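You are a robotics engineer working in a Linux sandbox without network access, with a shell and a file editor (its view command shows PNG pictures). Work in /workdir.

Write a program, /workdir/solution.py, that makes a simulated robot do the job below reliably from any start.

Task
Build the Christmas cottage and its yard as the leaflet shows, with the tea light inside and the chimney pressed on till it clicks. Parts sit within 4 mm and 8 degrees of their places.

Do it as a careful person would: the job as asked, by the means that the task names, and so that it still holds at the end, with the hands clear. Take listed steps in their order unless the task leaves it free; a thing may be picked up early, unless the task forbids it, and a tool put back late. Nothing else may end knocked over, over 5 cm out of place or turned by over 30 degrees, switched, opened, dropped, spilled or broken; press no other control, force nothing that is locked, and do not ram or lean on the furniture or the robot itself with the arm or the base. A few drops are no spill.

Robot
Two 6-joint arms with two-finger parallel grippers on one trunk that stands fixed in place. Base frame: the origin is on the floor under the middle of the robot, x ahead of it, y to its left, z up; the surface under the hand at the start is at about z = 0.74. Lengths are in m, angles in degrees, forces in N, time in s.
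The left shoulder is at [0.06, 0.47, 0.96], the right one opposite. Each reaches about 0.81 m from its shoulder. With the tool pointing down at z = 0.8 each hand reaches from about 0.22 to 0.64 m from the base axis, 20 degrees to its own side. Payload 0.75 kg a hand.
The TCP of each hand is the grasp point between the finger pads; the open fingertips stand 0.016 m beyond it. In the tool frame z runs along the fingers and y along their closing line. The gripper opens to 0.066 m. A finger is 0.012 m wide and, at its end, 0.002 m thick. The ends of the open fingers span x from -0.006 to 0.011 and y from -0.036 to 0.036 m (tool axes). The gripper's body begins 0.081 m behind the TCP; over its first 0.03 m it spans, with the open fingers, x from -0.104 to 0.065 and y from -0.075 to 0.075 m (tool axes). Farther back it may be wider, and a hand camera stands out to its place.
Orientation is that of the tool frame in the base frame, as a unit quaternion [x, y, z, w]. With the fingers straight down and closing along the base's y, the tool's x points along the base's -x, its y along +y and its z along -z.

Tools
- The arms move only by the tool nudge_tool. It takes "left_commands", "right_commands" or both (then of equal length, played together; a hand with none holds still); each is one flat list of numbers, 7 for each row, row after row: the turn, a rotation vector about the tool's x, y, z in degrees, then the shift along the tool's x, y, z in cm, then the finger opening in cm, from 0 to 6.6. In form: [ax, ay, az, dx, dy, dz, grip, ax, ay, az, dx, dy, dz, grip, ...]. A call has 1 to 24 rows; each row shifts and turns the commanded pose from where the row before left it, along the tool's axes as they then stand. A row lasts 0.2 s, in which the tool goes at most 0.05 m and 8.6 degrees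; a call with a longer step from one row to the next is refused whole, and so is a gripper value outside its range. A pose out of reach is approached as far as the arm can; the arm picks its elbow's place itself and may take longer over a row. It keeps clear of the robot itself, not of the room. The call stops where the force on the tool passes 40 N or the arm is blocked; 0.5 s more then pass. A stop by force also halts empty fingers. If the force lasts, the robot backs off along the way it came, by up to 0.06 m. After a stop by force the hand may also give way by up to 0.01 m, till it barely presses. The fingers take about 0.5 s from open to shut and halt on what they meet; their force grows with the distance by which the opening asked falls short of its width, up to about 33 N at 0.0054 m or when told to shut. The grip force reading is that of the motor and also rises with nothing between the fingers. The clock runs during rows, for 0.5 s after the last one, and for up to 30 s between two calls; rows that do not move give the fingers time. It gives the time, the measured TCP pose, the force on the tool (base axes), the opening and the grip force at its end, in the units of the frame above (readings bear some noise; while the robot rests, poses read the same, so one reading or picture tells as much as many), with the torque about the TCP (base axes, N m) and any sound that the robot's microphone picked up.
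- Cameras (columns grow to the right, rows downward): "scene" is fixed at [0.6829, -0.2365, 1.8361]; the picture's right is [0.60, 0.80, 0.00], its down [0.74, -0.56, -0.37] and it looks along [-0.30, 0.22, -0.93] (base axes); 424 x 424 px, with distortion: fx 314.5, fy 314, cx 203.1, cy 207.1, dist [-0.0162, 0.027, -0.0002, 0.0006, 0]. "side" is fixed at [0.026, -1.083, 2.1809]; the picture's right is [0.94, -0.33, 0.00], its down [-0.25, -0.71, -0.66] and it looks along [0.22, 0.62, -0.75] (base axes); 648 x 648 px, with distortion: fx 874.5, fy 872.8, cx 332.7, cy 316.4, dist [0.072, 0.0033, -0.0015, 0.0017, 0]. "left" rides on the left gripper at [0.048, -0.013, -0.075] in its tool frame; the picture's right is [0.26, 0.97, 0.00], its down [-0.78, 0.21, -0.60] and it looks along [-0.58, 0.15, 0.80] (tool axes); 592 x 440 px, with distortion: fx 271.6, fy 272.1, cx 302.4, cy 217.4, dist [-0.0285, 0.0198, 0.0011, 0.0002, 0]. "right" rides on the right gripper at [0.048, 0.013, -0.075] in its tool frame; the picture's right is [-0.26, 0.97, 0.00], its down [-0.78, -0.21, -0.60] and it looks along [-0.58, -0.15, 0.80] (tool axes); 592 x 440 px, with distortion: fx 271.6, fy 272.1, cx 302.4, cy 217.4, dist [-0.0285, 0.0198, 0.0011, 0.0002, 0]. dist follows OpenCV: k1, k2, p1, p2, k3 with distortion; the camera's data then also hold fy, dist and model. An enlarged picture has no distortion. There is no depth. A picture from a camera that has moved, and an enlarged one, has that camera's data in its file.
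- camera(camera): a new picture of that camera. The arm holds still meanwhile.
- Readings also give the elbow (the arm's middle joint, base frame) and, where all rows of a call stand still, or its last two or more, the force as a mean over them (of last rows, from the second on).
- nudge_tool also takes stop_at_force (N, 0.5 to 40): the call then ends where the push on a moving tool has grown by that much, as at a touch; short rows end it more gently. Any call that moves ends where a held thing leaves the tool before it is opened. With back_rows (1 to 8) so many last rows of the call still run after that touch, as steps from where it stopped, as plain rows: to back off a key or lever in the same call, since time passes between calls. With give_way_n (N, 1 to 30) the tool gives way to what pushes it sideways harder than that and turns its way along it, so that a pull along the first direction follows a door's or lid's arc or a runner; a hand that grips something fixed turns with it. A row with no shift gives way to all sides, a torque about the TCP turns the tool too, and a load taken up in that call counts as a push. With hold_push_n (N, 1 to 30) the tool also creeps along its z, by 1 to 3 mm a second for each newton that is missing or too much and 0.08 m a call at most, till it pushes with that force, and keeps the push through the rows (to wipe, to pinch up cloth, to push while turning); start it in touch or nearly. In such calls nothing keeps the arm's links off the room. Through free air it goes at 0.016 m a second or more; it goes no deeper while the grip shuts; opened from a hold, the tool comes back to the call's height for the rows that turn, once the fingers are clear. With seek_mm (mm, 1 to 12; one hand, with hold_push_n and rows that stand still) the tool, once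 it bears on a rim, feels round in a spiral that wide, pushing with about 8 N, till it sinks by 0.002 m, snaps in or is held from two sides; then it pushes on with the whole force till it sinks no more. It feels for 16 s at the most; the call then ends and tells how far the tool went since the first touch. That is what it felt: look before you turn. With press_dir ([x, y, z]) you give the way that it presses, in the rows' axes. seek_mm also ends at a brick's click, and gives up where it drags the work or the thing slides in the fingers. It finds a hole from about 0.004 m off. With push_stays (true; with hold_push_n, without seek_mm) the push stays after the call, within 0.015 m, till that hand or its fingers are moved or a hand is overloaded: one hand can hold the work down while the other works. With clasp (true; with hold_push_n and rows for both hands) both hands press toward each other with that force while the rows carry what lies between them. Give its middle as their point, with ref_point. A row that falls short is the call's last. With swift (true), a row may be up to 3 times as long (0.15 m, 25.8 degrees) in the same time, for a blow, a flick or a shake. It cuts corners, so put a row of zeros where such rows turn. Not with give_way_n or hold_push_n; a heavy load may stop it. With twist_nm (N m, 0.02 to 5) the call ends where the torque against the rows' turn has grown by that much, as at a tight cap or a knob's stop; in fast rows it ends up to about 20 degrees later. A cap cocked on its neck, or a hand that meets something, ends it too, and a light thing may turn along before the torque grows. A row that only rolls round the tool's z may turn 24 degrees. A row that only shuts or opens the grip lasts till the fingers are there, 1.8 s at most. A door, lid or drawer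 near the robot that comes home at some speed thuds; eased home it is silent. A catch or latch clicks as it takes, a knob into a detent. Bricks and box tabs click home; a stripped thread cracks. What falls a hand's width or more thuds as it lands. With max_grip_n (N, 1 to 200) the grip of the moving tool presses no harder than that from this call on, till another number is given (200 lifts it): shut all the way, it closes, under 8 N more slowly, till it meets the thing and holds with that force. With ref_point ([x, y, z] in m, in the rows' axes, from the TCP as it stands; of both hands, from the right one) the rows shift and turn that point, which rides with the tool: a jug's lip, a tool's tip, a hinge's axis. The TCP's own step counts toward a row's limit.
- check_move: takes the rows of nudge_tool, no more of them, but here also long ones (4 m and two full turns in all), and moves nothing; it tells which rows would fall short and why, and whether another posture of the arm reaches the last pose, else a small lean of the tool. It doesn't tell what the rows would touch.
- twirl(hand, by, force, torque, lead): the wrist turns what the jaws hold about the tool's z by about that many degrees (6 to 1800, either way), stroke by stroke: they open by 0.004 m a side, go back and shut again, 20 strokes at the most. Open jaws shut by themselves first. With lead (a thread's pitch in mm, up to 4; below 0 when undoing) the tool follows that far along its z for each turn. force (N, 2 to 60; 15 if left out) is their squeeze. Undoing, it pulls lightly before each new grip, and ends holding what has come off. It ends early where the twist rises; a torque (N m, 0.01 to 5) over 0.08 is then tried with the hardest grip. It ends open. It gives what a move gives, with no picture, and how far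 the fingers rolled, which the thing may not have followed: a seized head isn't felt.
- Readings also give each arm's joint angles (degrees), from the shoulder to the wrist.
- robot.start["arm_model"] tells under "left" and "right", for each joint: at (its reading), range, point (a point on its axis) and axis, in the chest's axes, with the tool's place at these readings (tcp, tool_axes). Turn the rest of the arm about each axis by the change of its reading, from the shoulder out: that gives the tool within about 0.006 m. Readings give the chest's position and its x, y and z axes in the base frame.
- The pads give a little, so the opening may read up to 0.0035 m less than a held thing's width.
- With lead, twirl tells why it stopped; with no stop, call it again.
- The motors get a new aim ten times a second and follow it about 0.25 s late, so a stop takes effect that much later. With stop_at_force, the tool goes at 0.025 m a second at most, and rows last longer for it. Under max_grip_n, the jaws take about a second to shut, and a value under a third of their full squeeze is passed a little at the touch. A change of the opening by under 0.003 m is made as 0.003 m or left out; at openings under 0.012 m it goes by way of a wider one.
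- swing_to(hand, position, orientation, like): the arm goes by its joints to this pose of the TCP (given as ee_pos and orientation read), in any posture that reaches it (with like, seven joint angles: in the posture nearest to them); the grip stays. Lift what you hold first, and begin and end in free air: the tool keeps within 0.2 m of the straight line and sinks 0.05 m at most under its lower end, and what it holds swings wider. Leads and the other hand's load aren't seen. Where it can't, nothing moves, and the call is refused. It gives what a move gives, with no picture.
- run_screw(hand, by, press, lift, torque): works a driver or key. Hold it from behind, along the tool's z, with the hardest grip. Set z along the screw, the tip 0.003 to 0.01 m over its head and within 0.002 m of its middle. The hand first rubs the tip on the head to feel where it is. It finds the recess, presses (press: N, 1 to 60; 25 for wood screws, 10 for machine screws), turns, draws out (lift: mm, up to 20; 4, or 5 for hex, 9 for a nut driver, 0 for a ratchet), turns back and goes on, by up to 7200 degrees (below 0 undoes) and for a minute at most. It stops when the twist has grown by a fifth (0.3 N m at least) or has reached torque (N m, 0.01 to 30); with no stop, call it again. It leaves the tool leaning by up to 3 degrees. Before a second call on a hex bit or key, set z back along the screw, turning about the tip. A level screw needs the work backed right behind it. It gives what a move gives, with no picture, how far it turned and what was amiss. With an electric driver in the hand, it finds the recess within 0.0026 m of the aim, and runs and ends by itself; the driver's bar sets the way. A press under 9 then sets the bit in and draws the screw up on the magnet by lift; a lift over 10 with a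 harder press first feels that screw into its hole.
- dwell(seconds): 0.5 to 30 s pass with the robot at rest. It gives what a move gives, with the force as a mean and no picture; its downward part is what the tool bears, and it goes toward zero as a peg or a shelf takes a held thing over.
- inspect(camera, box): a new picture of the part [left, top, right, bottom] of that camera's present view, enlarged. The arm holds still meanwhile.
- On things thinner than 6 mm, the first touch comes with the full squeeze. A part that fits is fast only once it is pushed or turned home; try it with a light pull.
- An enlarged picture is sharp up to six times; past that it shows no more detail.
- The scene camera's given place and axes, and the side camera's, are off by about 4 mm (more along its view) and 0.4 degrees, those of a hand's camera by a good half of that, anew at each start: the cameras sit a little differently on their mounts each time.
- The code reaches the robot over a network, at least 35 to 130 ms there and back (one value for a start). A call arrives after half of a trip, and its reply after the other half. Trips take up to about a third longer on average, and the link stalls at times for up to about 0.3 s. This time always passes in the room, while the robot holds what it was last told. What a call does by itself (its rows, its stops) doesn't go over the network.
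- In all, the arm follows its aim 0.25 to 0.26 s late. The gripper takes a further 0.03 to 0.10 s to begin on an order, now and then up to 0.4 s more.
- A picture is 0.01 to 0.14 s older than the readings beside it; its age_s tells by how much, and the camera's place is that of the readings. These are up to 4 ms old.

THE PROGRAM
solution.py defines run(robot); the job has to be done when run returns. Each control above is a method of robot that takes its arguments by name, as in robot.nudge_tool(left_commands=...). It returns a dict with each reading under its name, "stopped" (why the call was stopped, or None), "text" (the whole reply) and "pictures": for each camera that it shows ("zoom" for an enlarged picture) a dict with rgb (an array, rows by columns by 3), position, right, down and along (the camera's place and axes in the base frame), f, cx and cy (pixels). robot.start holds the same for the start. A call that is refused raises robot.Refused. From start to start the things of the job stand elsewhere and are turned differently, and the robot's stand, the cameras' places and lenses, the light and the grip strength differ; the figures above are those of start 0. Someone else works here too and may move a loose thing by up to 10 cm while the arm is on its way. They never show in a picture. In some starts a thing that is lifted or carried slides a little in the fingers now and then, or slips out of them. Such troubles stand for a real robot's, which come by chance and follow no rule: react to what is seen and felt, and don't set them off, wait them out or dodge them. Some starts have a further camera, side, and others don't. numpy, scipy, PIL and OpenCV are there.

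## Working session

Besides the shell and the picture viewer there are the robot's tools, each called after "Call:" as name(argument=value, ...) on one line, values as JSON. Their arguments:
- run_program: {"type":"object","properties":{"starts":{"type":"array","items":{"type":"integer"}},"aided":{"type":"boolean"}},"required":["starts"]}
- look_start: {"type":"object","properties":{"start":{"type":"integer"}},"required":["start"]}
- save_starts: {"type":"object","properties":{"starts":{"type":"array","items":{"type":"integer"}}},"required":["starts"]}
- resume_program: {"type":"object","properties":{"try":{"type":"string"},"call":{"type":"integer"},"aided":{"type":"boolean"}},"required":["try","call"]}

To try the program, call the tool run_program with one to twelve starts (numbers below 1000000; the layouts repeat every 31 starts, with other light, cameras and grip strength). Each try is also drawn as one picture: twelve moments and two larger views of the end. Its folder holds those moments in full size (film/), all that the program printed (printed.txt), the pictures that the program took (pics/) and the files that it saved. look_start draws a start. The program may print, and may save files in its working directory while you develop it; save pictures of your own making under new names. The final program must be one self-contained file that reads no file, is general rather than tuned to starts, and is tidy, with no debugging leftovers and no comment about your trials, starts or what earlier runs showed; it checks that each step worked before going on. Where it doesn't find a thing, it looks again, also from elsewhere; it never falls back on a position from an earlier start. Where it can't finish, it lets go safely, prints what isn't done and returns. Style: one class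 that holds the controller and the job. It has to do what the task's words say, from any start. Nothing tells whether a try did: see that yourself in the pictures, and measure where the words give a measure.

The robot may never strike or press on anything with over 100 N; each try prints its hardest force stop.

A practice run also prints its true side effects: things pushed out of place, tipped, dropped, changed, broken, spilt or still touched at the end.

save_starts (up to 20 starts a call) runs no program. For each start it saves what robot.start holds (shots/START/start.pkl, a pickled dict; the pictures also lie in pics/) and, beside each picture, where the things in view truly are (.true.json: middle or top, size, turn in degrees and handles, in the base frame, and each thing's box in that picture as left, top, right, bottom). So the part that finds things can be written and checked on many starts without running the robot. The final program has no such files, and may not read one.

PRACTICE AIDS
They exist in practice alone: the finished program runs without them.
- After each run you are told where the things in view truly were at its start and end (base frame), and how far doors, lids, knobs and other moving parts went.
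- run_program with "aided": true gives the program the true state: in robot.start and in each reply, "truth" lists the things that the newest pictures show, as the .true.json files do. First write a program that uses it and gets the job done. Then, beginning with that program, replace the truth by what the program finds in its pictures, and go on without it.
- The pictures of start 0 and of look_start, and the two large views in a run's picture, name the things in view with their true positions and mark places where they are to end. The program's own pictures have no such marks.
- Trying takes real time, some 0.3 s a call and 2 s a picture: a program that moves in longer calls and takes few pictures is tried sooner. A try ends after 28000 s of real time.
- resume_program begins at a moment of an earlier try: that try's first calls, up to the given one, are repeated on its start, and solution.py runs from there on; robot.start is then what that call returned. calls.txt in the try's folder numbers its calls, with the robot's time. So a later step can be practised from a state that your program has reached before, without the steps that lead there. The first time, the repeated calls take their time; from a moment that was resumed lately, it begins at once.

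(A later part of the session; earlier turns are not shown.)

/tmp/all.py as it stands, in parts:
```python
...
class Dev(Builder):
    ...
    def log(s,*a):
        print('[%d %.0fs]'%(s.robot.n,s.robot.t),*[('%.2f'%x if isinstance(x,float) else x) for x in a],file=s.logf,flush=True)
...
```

```bash
cd /workdir; cat > dev/ev <<'E'
#!/bin/bash
# usage: ev RUN START [WIDTH]: events only
grep -E "TROUBLE|SCOOP|GAVE UP|RESULT|PIN#|ASIDE|closed|PLAN.*none|heard|stopped in" /workdir/runs/$(printf %03d $((10#$1)))_start$2/log.txt | sed 's/ [0-9.]*\/[0-9.-]*\/[0-9.]*//g; s/ [0-9]*s\]/]/; s/\(closed [a-z 0-9]*\.[0-9]\)[0-9] [0-9.]* \[.*/\1/; s/\(RESULT [a-z 0-9]*\)\[[^]]*\]/\1/' | cut -c1-${3:-110}
E
chmod +x dev/ev; for s in 6 2; do echo == $s; dev/ev 43 $s; done
```

```text
== 6
[27] PIN#19 green tree True [ 588.97 -201.91  804.82] tilt 0
[35] PIN#22 pink tree True [ 597.27 -286.54  785.85] tilt 1
[44] PIN#25 red tree True [ 613.48 -440.28  788.82] tilt 0
[53] PIN#28 tea light True [ 590.79 -337.27  776.38] tilt 2
[63] PIN#31 chimney True [ 348.6  -341.26  755.34] tilt 0
[94] closed post 1 17.0
[122] RESULT post 1  grooves [ 0.02  0.22 -0.41 -1.12]
[130] closed post 2 17.0
[134]   reply ['heard: thud']
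[135] TROUBLE the post 2 slipped out of the fingers
[143] PIN#49 post 2 False [366.57 241.56 767.5 ] tilt 1
[159] PIN#55 post 2 False [386.73 252.22 768.28] tilt 89
[174] PIN#61 post 2 False [ 595.66 -278.1   773.44] tilt 82
[189] PIN#67 post 2 True [ 617.08 -474.29  754.79] tilt 82 grooves [ 0.03  0.02 -0.02 -0.02]
[193] TROUBLE the post 2 is not where it was expected
[201] PIN#72 post 2 False [ 617.08 -474.29  754.79] tilt 82
[218] PIN#78 post 2 False [384.51 252.18 768.9 ] tilt 91
[234] PIN#84 post 2 False [ 590.35 -290.09  768.92] tilt 88
[251] PIN#90 post 2 False [567.   370.63 768.16] tilt 89
[266] PIN#96 post 2 False [ 598.7  -434.14  770.45] tilt 0
[281] PIN#102 post 2 True [380.43 238.04 803.77] tilt 168 grooves [ 0.02  1.03 -0.5  -0.02]
[288] closed post 2 17.3
[303] closed post 2 17.0
[337] RESULT post 2  grooves [ 0.42  1.79 -0.02 -0.02]
[346] closed post 3 17.3
[380] RESULT post 3  grooves [ 0.37  1.74 -0.02 -0.02]
[388] closed post 4 17.0
[392]   reply ['heard: thud']
[393] TROUBLE the post 4 slipped out of the fingers
[401] PIN#138 post 4 True [394.78 299.47 800.99] tilt 0 grooves [ 0.05  0.02 -0.89  1.4 ]
[409] closed post 4 17.3
[444] RESULT post 4  grooves [ 0.07  0.02 -0.02 -1.85]
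[452] closed gable 1 2.9
[457] TROUBLE the gable 1 slipped out of the fingers
[466] PIN#151 gable 1 True [467.06 289.29 764.29] tilt 90
[466] PLAN gable 1 1.2s none
[466] PLAN gable 1 1.2s none
[466] TROUBLE no finger gets under the gable 1
[466] PLAN gable 1 1.1s none
[466] PLAN gable 1 1.2s none
[466] TROUBLE no finger gets under the gable 1
[466] PLAN gable 1 1.4s none
[466] PLAN gable 1 1.4s none
[466] TROUBLE no finger gets under the gable 1
[466] PLAN gable 1 1.4s none
[466] PLAN gable 1 1.1s none
[466] TROUBLE no finger gets under the gable 1
[466] PLAN gable 1 1.1s none
[466] PLAN gable 1 1.1s none
[466] TROUBLE no finger gets under the gable 1
[466] PLAN gable 1 1.2s none
[466] PLAN gable 1 1.2s none
[466] TROUBLE no finger gets under the gable 1
[466] PLAN gable 1 1.3s none
[466] PLAN gable 1 1.4s none
[466] TROUBLE no finger gets under the gable 1
[466] PLAN gable 1 1.3s none
[466] PLAN gable 1 1.2s none
[466] TROUBLE no finger gets under the gable 1
[466] PLAN gable 1 1.3s none
[466] PLAN gable 1 1.3s none
[466] TROUBLE no finger gets under the gable 1
[466] GAVE UP gable 1 no finger gets under the gable 1
[473] closed gable 2 2.9
[477]   reply ['heard: thud']
[478] TROUBLE the gable 2 slipped out of the fingers
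[487] PIN#155 gable 2 True [528.74 407.76 772.45] tilt 87
[487] PLAN gable 2 1.2s none
[487] PLAN gable 2 1.3s none
[487] SCOOP left 4.05 0.03 [ 18.05   0.   102.96] [ 0.02 -0.42 -0.91] [ 0.29 -0.09  0.95]
[496] closed gable 2 17.9
[536] RESULT gable 2 
[536] GAVE UP ['tea light', 'gable 1', 'window wall', 'door wall', 'roof', 'chimney', 'green tree', 'pink tree
== 2
[28] PIN#19 green tree True [ 545.69 -191.95  804.82] tilt 0
[37] PIN#22 pink tree True [ 388.26 -437.04  780.51] tilt 0
[46] PIN#25 red tree True [ 597.92 -291.96  788.82] tilt 0
[56] PIN#28 tea light True [ 391.16 -225.58  776.4 ] tilt 1
[68] PIN#31 chimney True [ 289.04 -130.4   749.9 ] tilt 86
[103] closed post 1 17.0
[135] RESULT post 1  grooves [ 2.11  0.04 -0.02 -0.02]
[144] closed post 2 17.2
[149] TROUBLE the post 2 slipped out of the fingers
[160] PIN#48 post 2 True [293.75 285.86 749.74] tilt 90 grooves [ 0.02  3.48 -0.16 -0.02]
[165] TROUBLE the post 2 is not where it was expected
[174] PIN#52 post 2 True [293.55 286.48 748.81] tilt 90 grooves [ 0.62  2.68 -0.02 -0.02]
[178] TROUBLE the post 2 is not where it was expected
[187] PIN#56 post 2 True [293.31 286.83 748.46] tilt 90 grooves [0.02 0.02 0.64 2.65]
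[191] TROUBLE the post 2 is not where it was expected
[200] PIN#60 post 2 True [293.4  286.82 748.7 ] tilt 90 grooves [0.02 0.02 0.67 2.83]
[204] TROUBLE the post 2 is not where it was expected
[213] PIN#64 post 2 True [293.18 286.89 748.73] tilt 90 grooves [0.02 0.02 0.65 2.74]
[217] TROUBLE the post 2 is not where it was expected
[226] PIN#68 post 2 True [293.08 286.94 748.92] tilt 90 grooves [ 0.65  2.69 -0.02 -0.02]
[230] TROUBLE the post 2 is not where it was expected
[239] PIN#72 post 2 True [293.11 287.08 748.87] tilt 90 grooves [ 0.65  2.74 -0.02 -0.02]
[243] TROUBLE the post 2 is not where it was expected
[252] PIN#76 post 2 True [293.12 287.26 748.81] tilt 90 grooves [ 0.65  2.8  -0.02 -0.02]
[256] TROUBLE the post 2 is not where it was expected
[265] PIN#80 post 2 True [292.9  287.32 748.92] tilt 90 grooves [ 0.64  2.87 -0.02 -0.02]
[269] TROUBLE the post 2 is not where it was expected
[269] GAVE UP post 2 the post 2 is not where it was expected
[276] closed post 3 17.0
[280]   reply ['heard: thud']
[281] TROUBLE the post 3 slipped out of the fingers
[289] PIN#85 post 3 True [328.5  285.09 766.69] tilt 90 grooves [ 1.11  3.49 -0.02 -0.02]
[299] closed post 3 17.0
[328] RESULT post 3  grooves [ 0.02  0.07 -0.61 -0.42]
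[340] closed post 4 17.2
[373] RESULT post 4  grooves [ 1.9   0.25 -0.02 -0.02]
[381] closed gable 1 2.7
[386] TROUBLE the gable 1 slipped out of the fingers
[395] PIN#108 gable 1 False [439.93 254.   794.09] tilt 1
[415] PIN#114 gable 1 False [441.9  254.13 803.55] tilt 74
[432] PIN#120 gable 1 False [ 379.77 -231.8   810.93] tilt 168
[450] PIN#126 gable 1 False [427.88 243.01 801.96] tilt 148
[479] TROUBLE the gable 1 can't be found
[488] PIN#141 gable 1 True [431.52 253.74 811.15] tilt 11
[497] closed gable 1 2.7
[531] RESULT gable 1 
[542] closed gable 1 2.7
[594] RESULT gable 1 
[597] TROUBLE the base is not where it was expected
[611] TROUBLE the base is not where it was expected
[624] TROUBLE the base is not where it was expected
[637] TROUBLE the base is not where it was expected
[650] TROUBLE the base is not where it was expected
[663] TROUBLE the base is not where it was expected
[664] GAVE UP gable 1 the base is not where it was expected
[680] closed gable 2 2.7
[684]   reply ['heard: thud']
[685] TROUBLE the gable 2 slipped out of the fingers
[694] PIN#220 gable 2 False [522.75 334.67 794.09] tilt 1
[711] PIN#226 gable 2 True [400.22  38.9  767.66] tilt 90
[711] PLAN gable 2 0.8s none
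[711] TROUBLE no finger gets under the gable 2
[711] PLAN gable 2 0.9s none
[711] TROUBLE no finger gets under the gable 2
[711] PLAN gable 2 0.9s none
[711] TROUBLE no finger gets under the gable 2
[711] PLAN gable 2 0.9s none
[711] TROUBLE no finger gets under the gable 2
[711] PLAN gable 2 0.8s none
[711] TROUBLE no finger gets under the gable 2
[711] PLAN gable 2 0.8s none
[711] TROUBLE no finger gets under the gable 2
[711] PLAN gable 2 0.8s none
[711] TROUBLE no finger gets under the gable 2
[711] PLAN gable 2 0.8s none
[711] TROUBLE no finger gets under the gable 2
[711] PLAN gable 2 0.8s none
[711] TROUBLE no finger gets under the gable 2
[711] GAVE UP gable 2 no finger gets under the gable 2
[711] GAVE UP ['post 2', 'tea light', 'gable 1', 'gable 2', 'window wall', 'door wall', 'roof', 'chimney', 'gr
```

```bash
cd /workdir; dev/lr 43 6 303 385 150 | grep -v "reply\|hover\|touch" | grep -i "post2\|post 2\|lower\|press" | tail -32; dev/lr 43 2 160 166; ls runs/043_start6/see | sed -n '150,175p' | tr '\n' ' '
```

```text
[303 535s] closed post 2 17.00 18.00 [-0.02  0.   -0.65 -0.    0.   -0.  ]
[309 538s]   see#112 l sur 1.5 base:145/145(0.5) boar:107/107(0.6) post2:168/225(1.2) 
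[309 538s]   see#113 r sur 1.2 base:83/100(0.7) rack:123/123(1.0) post2:103/135(0.1) 
[309 538s]   seek#114 post 2 0.75>0.78
[309 538s] passed post 2
[309 538s] PLAN post 2 0.0s start right 20/r0 0.00 end right 20/r0 0.20  = 1.7
[315 562s]   see#115 l sur 1.0 base:257/276(0.5) boar:24/26(0.3) post2:27/33(1.3) 
[315 562s]   see#116 r sur 0.8 base:165/166(0.6) boar:26/26(0.5) post2:52/67(0.8) 
[317 562s]   seek#117 post 2 0.74>0.75
[322 566s]   see#118 l sur 1.8 base:468/517(0.3) boar:59/61(0.2) post2:110/147(0.6) 
[322 566s]   see#119 r sur 1.2 base:370/372(0.3) boar:18/18(0.0) post2:126/164(0.1) 
[322 566s]   seek#120 post 2 0.75>0.76
[326 575s] press [-3.44  0.21 10.87  0.26  0.64 -0.06] 4
[327 577s] lower -2.00 [ 1.17  1.41  0.41  0.37 -0.27  0.19]
[329 577s]   see#121 l sur 0.8 base:248/264(0.2) boar:24/26(0.1) rack:7/12(0.2) post2:23/24(0.2) 
[329 577s]   see#122 r sur 0.7 base:173/178(0.2) post2:50/60(0.3) 
[331 577s]   seek#123 post 2 0.82>0.83
[331 577s] lowered [ 0.86  1.36  0.03  0.33 -0.23  0.21]
[337 584s]   see#124 l sur 2.2 base:537/593(0.4) boar:44/46(0.2) post2:142/161(1.3) 
[337 584s]   see#125 r sur 2.3 base:367/371(0.2) boar:18/18(0.3) post2:161/195(1.2) 
[337 584s] RESULT post 2 [ 1.2   1.23 -0.28 -0.27 -0.96 -3.07] grooves [ 0.42  1.79 -0.02 -0.02]
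[365 635s] press [ 0.16  0.13 13.82  0.06 -0.01  0.03] 4
[371 643s] press [-0.7   0.12 10.94 -0.06  0.08  0.04] 4
[372 644s] lower -2.00 [ 0.46 -0.38  0.39 -0.   -0.15 -0.03]
[374 644s] lowered [0.28 0.05 0.18 0.15 0.28 0.08]
[160 315s] PIN#48 post 2 True [293.75 285.86 749.74] tilt 90 0.87/2.96/0.91 0.85/2.28/0.71 0.55/2.01/0.55 0.58/1.99/0.57 0.73/1.95/0.46 0.35/2.96/0.07 grooves [ 0.02  3.4
[160 315s] PLAN post 2 0.9s start left 90/r1 0.06 end right 10/r0 0.02 meet 10/r0 0.5 = 7.1
[165 332s]   doubt
[165 332s]   see#49 l sur 0.5 ~rack:103/113(0.5) !post 2:0.00
[165 332s] TROUBLE the post 2 is not where it was expected
[165 332s]   doubt
140.jpg 141.jpg 142.jpg 142.pkl 143.jpg 143.pkl 144.jpg 145.jpg 146.jpg 146.pkl 147.jpg 147.pkl 148.jpg 148.pkl 149.jpg 150.jpg 152.jpg 152.pkl 153.jpg 154.jpg 156.jpg 156.pkl 157.jpg 157.pkl 158.jpg 159.jpg 
```

View /workdir/runs/043_start6/film.png

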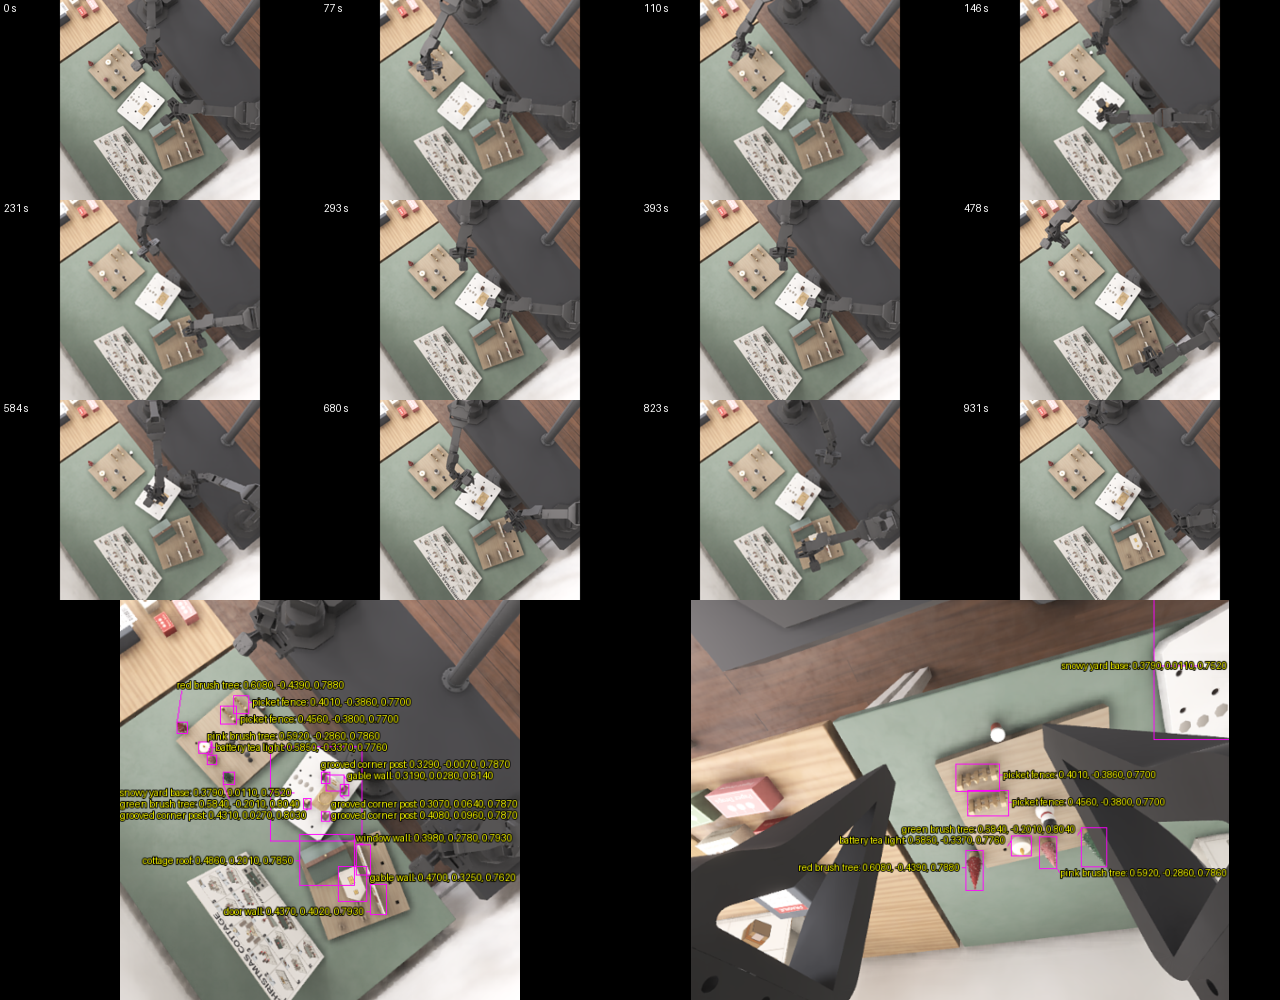

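```bash
cd /workdir; dev/show v/a.png 1 260 runs/043_start6/see/pin049.jpg runs/043_start6/see/pin102.jpg runs/043_start6/see/124.jpg runs/043_start2/see/pin048.jpg runs/043_start2/see/049.jpg
```

```text
(no output)
```

View /workdir/v/a.png

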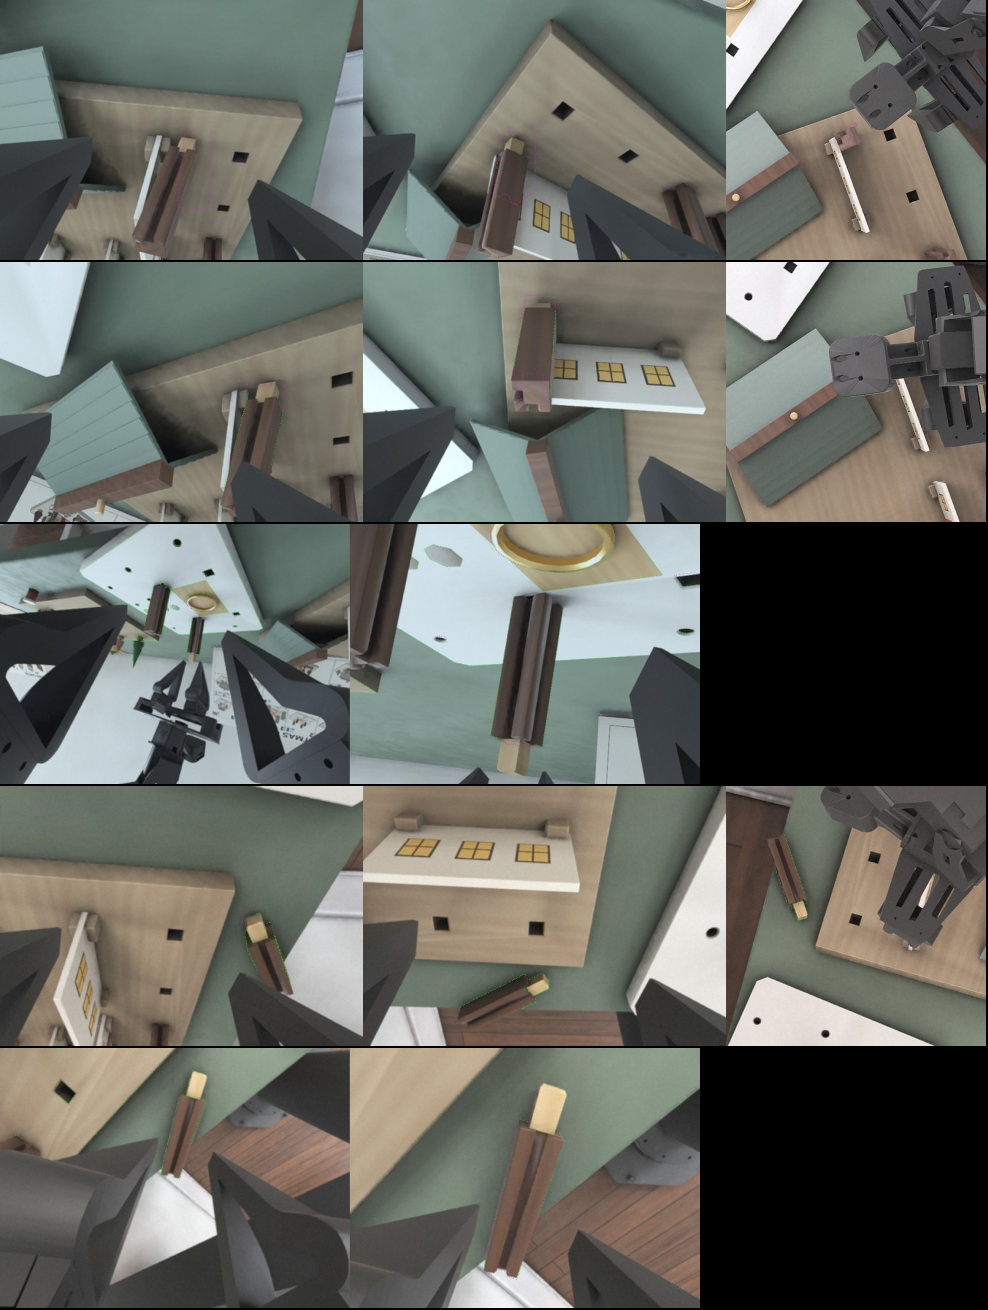

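```bash
cd /workdir; for s in 0 9 1; do echo == $s; dev/ev 43 $s 100 | grep -v "tree\|tea l\|chimney\|heard\|PLAN" | awk '/gable/' ; done; for s in 13 4 22; do echo == $s; dev/ev 43 $s 100 | grep -v "tree\|tea l\|chimney\|PLAN" | grep -v "PIN.*False" | head -24; done
```

```text
== 0
[394] closed gable 1 2.6
[399] TROUBLE the gable 1 slipped out of the fingers
[409] PIN#104 gable 1 False [438.99 340.9  794.1 ] tilt 0
[427] PIN#110 gable 1 False [486.77 352.66 790.54] tilt 95
[445] PIN#116 gable 1 False [484.07 376.75 763.14] tilt 93
[461] PIN#122 gable 1 False [270.16 354.2  742.5 ] tilt 106
[476] PIN#128 gable 1 False [485.56 341.5  797.29] tilt 108
[493] PIN#134 gable 1 False [284.88 273.41 777.05] tilt 123
[508] PIN#140 gable 1 False [498.2  358.28 791.68] tilt 94
[516] TROUBLE the gable 1 can't be found
[525] PIN#146 gable 1 False [ 316.49 -204.1   795.98] tilt 160
[541] PIN#152 gable 1 False [475.12 350.02 799.31] tilt 116
[560] PIN#158 gable 1 False [460.05 385.74 772.59] tilt 104
[576] PIN#164 gable 1 False [272.85 277.49 794.32] tilt 52
[592] PIN#170 gable 1 False [ 344.13 -209.29  800.24] tilt 120
[609] PIN#176 gable 1 False [273.69 367.94 748.  ] tilt 98
[624] PIN#182 gable 1 False [480.31 335.72 811.95] tilt 0
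[631] TROUBLE the gable 1 can't be found
[640] PIN#188 gable 1 False [293.31 -76.63 814.26] tilt 0
[656] PIN#194 gable 1 False [482.98 351.15 796.2 ] tilt 106
[672] PIN#200 gable 1 False [479.28 373.03 771.  ] tilt 102
[688] PIN#206 gable 1 True [483.33 359.47 772.39] tilt 77
[706] closed gable 1 63.4
[711] ASIDE gable 1
[722] closed gable 1 2.6
[748] PIN#218 gable 1 True [ 501.64 -359.8   789.7 ] tilt 90
[758] closed gable 1 2.6
[775] closed gable 1 2.6
[812] RESULT gable 1 
[820] closed gable 2 2.6
[825] TROUBLE the gable 2 slipped out of the fingers
[835] PIN#240 gable 2 True [442.63 161.53 767.12] tilt 86
[851] closed gable 2 0.0
[852] TROUBLE the fingers missed the gable 2
[862] PIN#245 gable 2 True [476.66 168.47 763.26] tilt 91
[875] closed gable 2 63.4
[892] closed gable 2 2.6
[932] RESULT gable 2 
== 9
[512] closed gable 1 3.0
[517] TROUBLE the gable 1 slipped out of the fingers
[527] PIN#170 gable 1 True [421.1  234.21 811.59] tilt 0
[535] closed gable 1 3.0
[570] RESULT gable 1 
[578] closed gable 2 3.0
[583] TROUBLE the gable 2 slipped out of the fingers
[592] PIN#186 gable 2 False [492.81 312.39 794.09] tilt 1
[609] PIN#192 gable 2 True [479.85 505.65 758.97] tilt 108
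[623] closed gable 2 63.4
[643] closed gable 2 3.0
[679] RESULT gable 2 
== 1
[392] closed gable 1 2.9
[397] TROUBLE the gable 1 slipped out of the fingers
[405] PIN#114 gable 1 False [398.05 300.97 794.1 ] tilt 0
[423] PIN#120 gable 1 True [386.95 298.62 809.76] tilt 12
[431] closed gable 1 2.9
[463] RESULT gable 1 
[471] closed gable 2 2.9
[476] TROUBLE the gable 2 slipped out of the fingers
[486] PIN#135 gable 2 True [448.85 332.16 793.55] tilt 51
[495] closed gable 2 0.0
[496] TROUBLE the fingers missed the gable 2
[506] PIN#139 gable 2 True [438.26 320.08 781.68] tilt 66
[515] closed gable 2 10.6
[535] closed gable 2 2.9
[580] RESULT gable 2 
== 13
[95] closed post 1 17.3
[120] RESULT post 1  grooves [ 1.73  0.02 -0.02 -0.34]
[129] closed post 2 17.3
[134] TROUBLE the post 2 slipped out of the fingers
[144] PIN#48 post 2 True [368.34 162.22 769.02] tilt 90 grooves [-0.55  0.02  0.09  4.26]
[151] closed post 2 17.3
[170] closed post 2 17.3
[204] RESULT post 2  grooves [ 0.71  1.14 -0.02 -0.4 ]
[213] closed post 3 17.3
[218]   reply ['heard: thud']
[218] TROUBLE the post 3 slipped out of the fingers
[319] TROUBLE the post 3 can't be found
[423] TROUBLE the post 3 can't be found
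[540] TROUBLE the post 3 can't be found
[635] TROUBLE the post 3 can't be found
[730] TROUBLE the post 3 can't be found
[826] TROUBLE the post 3 can't be found
[932] TROUBLE the post 3 can't be found
[1035] TROUBLE the post 3 can't be found
== 4
[106] closed post 1 17.4
[110]   reply ['heard: thud']
[111] TROUBLE the post 1 slipped out of the fingers
[120] PIN#42 post 1 True [322.55 170.91 749.02] tilt 90 grooves [0.02 0.02 0.23 2.75]
[120] ASIDE post 1
[131] closed post 1 17.0
[155] PIN#53 post 1 True [397.68 500.04 748.97] tilt 90 grooves [ 0.24  3.59 -0.02 -0.02]
[164] closed post 1 17.4
[199] RESULT post 1  grooves [ 1.08  1.5  -0.02 -0.69]
[210] closed post 2 17.4
[238] RESULT post 2  grooves [ 0.23  0.02 -1.38 -0.17]
[246] closed post 3 17.4
[288] RESULT post 3  grooves [ 1.58  0.18 -0.02 -0.02]
[297] closed post 4 17.4
[301]   reply ['heard: thud']
[302]   reply ['heard: thud, thud']
[302] TROUBLE the post 4 slipped out of the fingers
[416] TROUBLE the post 4 can't be found
[525] PIN#167 post 4 True [ 646.83 -271.46  756.49] tilt 79 grooves [ 0.02  0.02 -0.02 -0.02]
[600] TROUBLE the post 4 is not where it was expected
[712] TROUBLE the post 4 can't be found
[828] TROUBLE the post 4 can't be found
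[947] TROUBLE the post 4 can't be found
[1061] TROUBLE the post 4 can't be found
== 22
[133] closed post 1 17.3
[138] TROUBLE the post 1 slipped out of the fingers
[150] PIN#49 post 1 True [398.66 148.37 803.15] tilt 0 grooves [ 1.3   0.02 -0.02  1.01]
[158] closed post 1 17.3
[183] RESULT post 1  grooves [ 2.19  0.08 -0.02 -0.02]
[191] closed post 2 17.3
[219] RESULT post 2  grooves [ 0.08  0.02 -0.39 -1.82]
[227] closed post 3 16.9
[252] RESULT post 3  grooves [ 0.47  0.5  -1.31 -0.02]
[260] closed post 4 17.3
[265]   reply ['heard: thud']
[265] TROUBLE the post 4 slipped out of the fingers
[381] TROUBLE the post 4 can't be found
[499] TROUBLE the post 4 can't be found
[613] TROUBLE the post 4 can't be found
[727] TROUBLE the post 4 can't be found
[842] TROUBLE the post 4 can't be found
[959] TROUBLE the post 4 can't be found
[1073] TROUBLE the post 4 can't be found
```

```bash
cd /workdir; sed -n '/^def evidence/,$p' src/c_vision.py; ls runs/04[23]_*/cp_pin* | wc -l
```

```text
def evidence(view, things, step=2):
    """For each material: how much better it explains each pixel than the known things do, from -1 to 1.

    White may look grey in the shade. Pine has about the boards' colour; on them it shows by being lighter and warmer than what is round it.
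    """
    pixels = np.stack(np.meshgrid(*[np.arange(0.0, size, step) for size in view.size]), -1)
    lens = np.array([[view.focal[0], 0, view.centre[0]], [0, view.focal[1], view.centre[1]], [0, 0, 1]])
    plane = cv2.undistortPoints(pixels.reshape(-1, 1, 2), lens, view.dist)[:, 0]
    depth, material = (values.reshape(pixels.shape[:2]) for values in
                       cast(things + view.hands, view.pose[:3, 3], unit(np.c_[plane, np.ones(len(plane))]) @ view.pose[:3, :3].T))
    colour, palette = np.log(cv2.GaussianBlur(view.rgb, (0, 0), 0.8)[::step, ::step] + 20), np.log(PALETTE + 20, dtype=np.float32)
    sample = next((material == index for index in GROUNDS if np.mean(material == index) > 0.1), material >= -1)
    tints = (colour - palette[material])[sample]
    green = tints @ HUE_AXES[2]                               # the unknown things on the table are all less green than it
    colour, palette = (colour - np.median(tints[green >= np.percentile(green, 75)], axis=0)) @ HUE_AXES.T, palette @ HUE_AXES.T
    light, warmth, verdure = (colour[..., axis, None] - palette[:, axis] for axis in range(3))
    tinge = (warmth ** 2 + verdure ** 2) / (0.025 + 0.15 * norm(palette[:, 1:])) ** 2
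    own_light, own_tinge = (np.take_along_axis(values, np.maximum(material, 0)[..., None], -1)[..., 0] for values in (light, tinge))
    plain = (material > 0) * np.exp(-own_tinge / 2 - (own_light / 0.4) ** 2)
    shade = ndimage.gaussian_filter(plain * own_light, 15) / (ndimage.gaussian_filter(plain, 15) + 0.02)
    cost = np.log1p(((light - shade[..., None]) / 0.22) ** 2 + tinge)
    known = np.full(depth.shape, 2.2)
    for index in np.unique(material[material > 0]):
        known = np.where(ndimage.maximum_filter(material == index, 5), np.minimum(known, cost[..., index]), known)
    gain = np.clip(known[..., None] - cost, -1, 1)
    gain[..., WHITES] = np.maximum(gain[..., WHITES], np.minimum(gain[..., [MATERIAL["snow side"]]], 0))
    gain[cost[..., MATERIAL["hand"]] < known] *= 0.2
    wooden = ndimage.minimum_filter(material == MATERIAL["board"], 5) & (own_tinge < 9)
    if wooden.any():
        glow, blur = colour @ [10, 20, 0], 5 * MM * view.focal[0] / np.median(depth[wooden]) / step
        glow -= ndimage.gaussian_filter(wooden * glow, blur) / (ndimage.gaussian_filter(wooden * 1.0, blur) + 1e-6)
        gain[wooden, MATERIAL["pine"]] = np.clip(glow[wooden] - 0.1, -1, 1)
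    return Record(view=view, step=step, gain=gain.astype(np.float16), cost=cost[..., :MATERIAL["table"] + 1].copy(),
                  depth=np.where(ndimage.maximum_filter(material == 0, 7) | (material < 0), 0, depth))


def cells(proof, points):
    """Where points lie in the evidence, and whether they are in plain view there."""
    pixels = project(proof.view, points)
    column, row = np.moveaxis((np.clip(pixels, 0, proof.view.size - 2) / proof.step + 0.5).astype(int), -1, 0)
    return row, column, in_view(proof.view, pixels) & (norm(points - proof.view.pose[:3, 3]) < proof.depth[row, column] + 0.01)


def surface_of(members, most=400):
    """Samples of some things' surface about its middle, in the first one's frame, and from which bearings they show."""
    members = [moved(member, inverse(members[0].pose) @ member.pose) for member in members]
    rows = np.vstack([np.c_[carry(member.pose, rows[:, :3]), rows[:, 3:6] @ member.pose[:3, :3].T, rows[:, 6]]
                      for member in members for rows in [member.shape.patches]])
    marks = np.cumsum(norm(rows[:, 3:6]) ** 0.5)
    chosen, counts = np.unique(np.searchsorted(marks, np.linspace(0, marks[-1], most)), return_counts=True)
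    points, areas = rows[chosen, :3], rows[chosen, 3:6] * (counts / norm(rows[chosen, 3:6]) ** 0.5 * marks[-1] / most)[:, None]
    bare = [(cast(members, eye, unit(points - eye))[0] > norm(points - eye) - 2 * MM) | (areas @ eye < 0) for eye in 2 * BEARINGS]
    middle = np.average(points, 0, norm(areas))
    return Record(middle=middle, points=points - middle, areas=areas, material=rows[chosen, 6].astype(int), bare=np.array(bare))


def fitness(proofs, surface, turns, places, every=1, least=-1):
    """For each pose of a surface: the area that speaks for it less that which speaks against, and all that shows."""
    points = surface.points[::every] @ turns.transpose(0, 2, 1) + places[:, None]
    scores, areas = 0, 0
    for proof in proofs:
        toward = np.einsum("nij,ni->nj", turns, unit(proof.view.pose[:3, 3] - places))
        row, column, plain = cells(proof, points)
        area = np.maximum(toward @ surface.areas[::every].T, 0) * (plain & surface.bare[(toward @ BEARINGS.T).argmax(1), ::every])
        scores = scores + (area * np.maximum(proof.gain[row, column, surface.material[::every]], least)).sum(1)
        areas = areas + area.sum(1)
    return scores, areas


def mistaken(proofs, model, frame):
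    """Whether a tree, were it there, would have another tree's colour."""
    crown, gains = model.patches[np.isin(model.patches[:, 6], BRISTLY)], np.zeros(len(BRISTLY))
    for proof in proofs:
        row, column, plain = cells(proof, carry(frame, crown[:, :3]))
        gains += proof.gain[row[plain], column[plain]][:, BRISTLY].sum(0, dtype=float)
    return gains.any() and BRISTLY[gains.argmax()] != crown[0, 6]


def ground(supports, points):
    """The height of the table or the board under each point."""
    height = np.zeros(points.shape[:-1])
    for item in supports:
        top, local = item.shape.solids[0], carry(inverse(item.pose), points)[..., :2]
        over = np.all((local > top.low[:2]) & (local < top.high[:2]), -1)
        height = np.maximum(height, over * (item.pose[2, 3] + top.high[2]))
    return height


def likely_poses(proofs, members, supports, region, stances, least):
    """The most likely poses of a thing that rests somewhere in a region, best first, each with its score."""
    random, model, surface = np.random.default_rng(0), members[0].shape, surface_of(members)
    skin = model.skin[np.r_[np.unique((model.skin @ BEARINGS.T).argmax(0)), 0:len(model.skin):len(model.skin) // 30]]
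    skin, pace = skin - surface.middle, max(model.radius / 6, 6 * MM)

    def rated(turns, spots, sinks, every=1):
        spots = np.c_[spots, np.zeros(len(spots))]
        points = skin @ turns.transpose(0, 2, 1) + spots[:, None]
        floor = ground(supports, spots)
        spots[:, 2] = (ground(supports, points) - points[..., 2]).max(1) - sinks
        scores, areas = fitness(proofs, surface, turns, spots, every, least)
        perched = np.where(turns[:, 2, 2] > 0.9999, 0.012, spots[:, 2] - floor)
        return spots, scores - 5 * perched * np.abs(scores), scores / (areas + 1e-9)

    grid = np.stack(np.meshgrid(*[np.arange(low, high, pace) for low, high in region], [0], indexing="ij"), -1).squeeze(2)
    grid[..., 2] = ground(supports, grid) + min(-skin[:, 2].min(), 0.025)
    rough = np.max([fitness(proofs, surface, np.tile(turn(axis * 90 * DEG), (grid.size // 3, 1, 1)), grid.reshape(-1, 3), 8, 0)[0]
                    for axis in (0 * Z, X, Y)], 0)
    rough = ndimage.gaussian_filter(rough.reshape(grid.shape[:2]), 1).ravel()
    found, grid, faint = [], grid.reshape(-1, 3)[:, :2], 0.3 * rough.max()
    for _ in range(10):
        if rough.max() <= faint:
            break
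        peak = grid[rough.argmax()]
        rough[norm(grid - peak) < 2.6 * pace] = 0
        turns, sinks = (np.repeat(values, 8, 0) for values in stances)
        spots = peak + random.normal(size=(len(turns), 2)) * pace
        scores = rated(turns, spots, sinks, 4)[1].reshape(-1, 8)
        ranking = np.argsort(-scores.max(1))
        best = np.union1d(ranking[:8], ranking[stances[0][ranking, 2, 2] > 0.9999][:2])
        best, rows = 8 * best + scores[best].argmax(1), 24 * np.arange(len(best))
        for scale in np.geomspace(1.2, 0.12, 9):
            turns, spots, sinks = (np.repeat(values[best], 24, 0) for values in (turns, spots, sinks))
            noise = random.normal(size=(len(turns), 5)) * scale * (np.arange(len(turns)) % 24 > 0)[:, None]
            noise[:, 2:4] *= turns[:, 2:, 2] < 0.9999
            turns, spots = Rotation.from_rotvec(noise[:, 2:] * 12 * DEG).as_matrix() @ turns, spots + noise[:, :2] * pace
            places, scores, shares = rated(turns, spots, sinks, 2 if scale > 0.4 else 1)
            best = rows + scores.reshape(-1, 24).argmax(1)
        found += [Record(pose=pose(turns[row], places[row] - turns[row] @ surface.middle), score=scores[row], share=shares[row])
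                  for row in best]
    return sorted(found, key=lambda option: -option.score)
228
```

```bash
cd /workdir && ls && wc -l src/* && cat dev/build.py
```

```text
bak
dev
pics
runs
shots
solution.py
src
src_old
start0
v
   143 src/a_geom.py
   260 src/b_shapes.py
   343 src/c_vision.py
   524 src/d_control.py
   323 src/e_plan.py
   278 src/f_find.py
   290 src/g_handle.py
   347 src/h_job.py
  2508 total
import sys,glob,ast
src=''.join(open(f).read()+'\n'*(f.split('/')[-1][0] in 'efg') for f in sorted(glob.glob('/workdir/src/*.py')))
out='/workdir/solution.py'
if len(sys.argv)>1 and not sys.argv[1].startswith('/'):
    src+='\n'+open('/workdir/dev/devkit.py').read()+'\n'+open('/workdir/dev/'+sys.argv[1]+'.py').read()
else:
    if len(sys.argv)>1: out=sys.argv[1]
    drop={k for n in ast.walk(ast.parse(src)) if isinstance(n,ast.Expr) and isinstance(n.value,ast.Call) and ast.unparse(n.value.func) in('self.log','self.note') for k in range(n.lineno,n.end_lineno+1)}
    src='\n'.join(l for k,l in enumerate(src.split('\n'),1) if k not in drop).rstrip()+'\n\n\ndef run(robot):\n    Builder(robot).work()\n'
open(out,'w').write(src.rstrip()+'\n')
compile(src,'solution.py','exec')
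```

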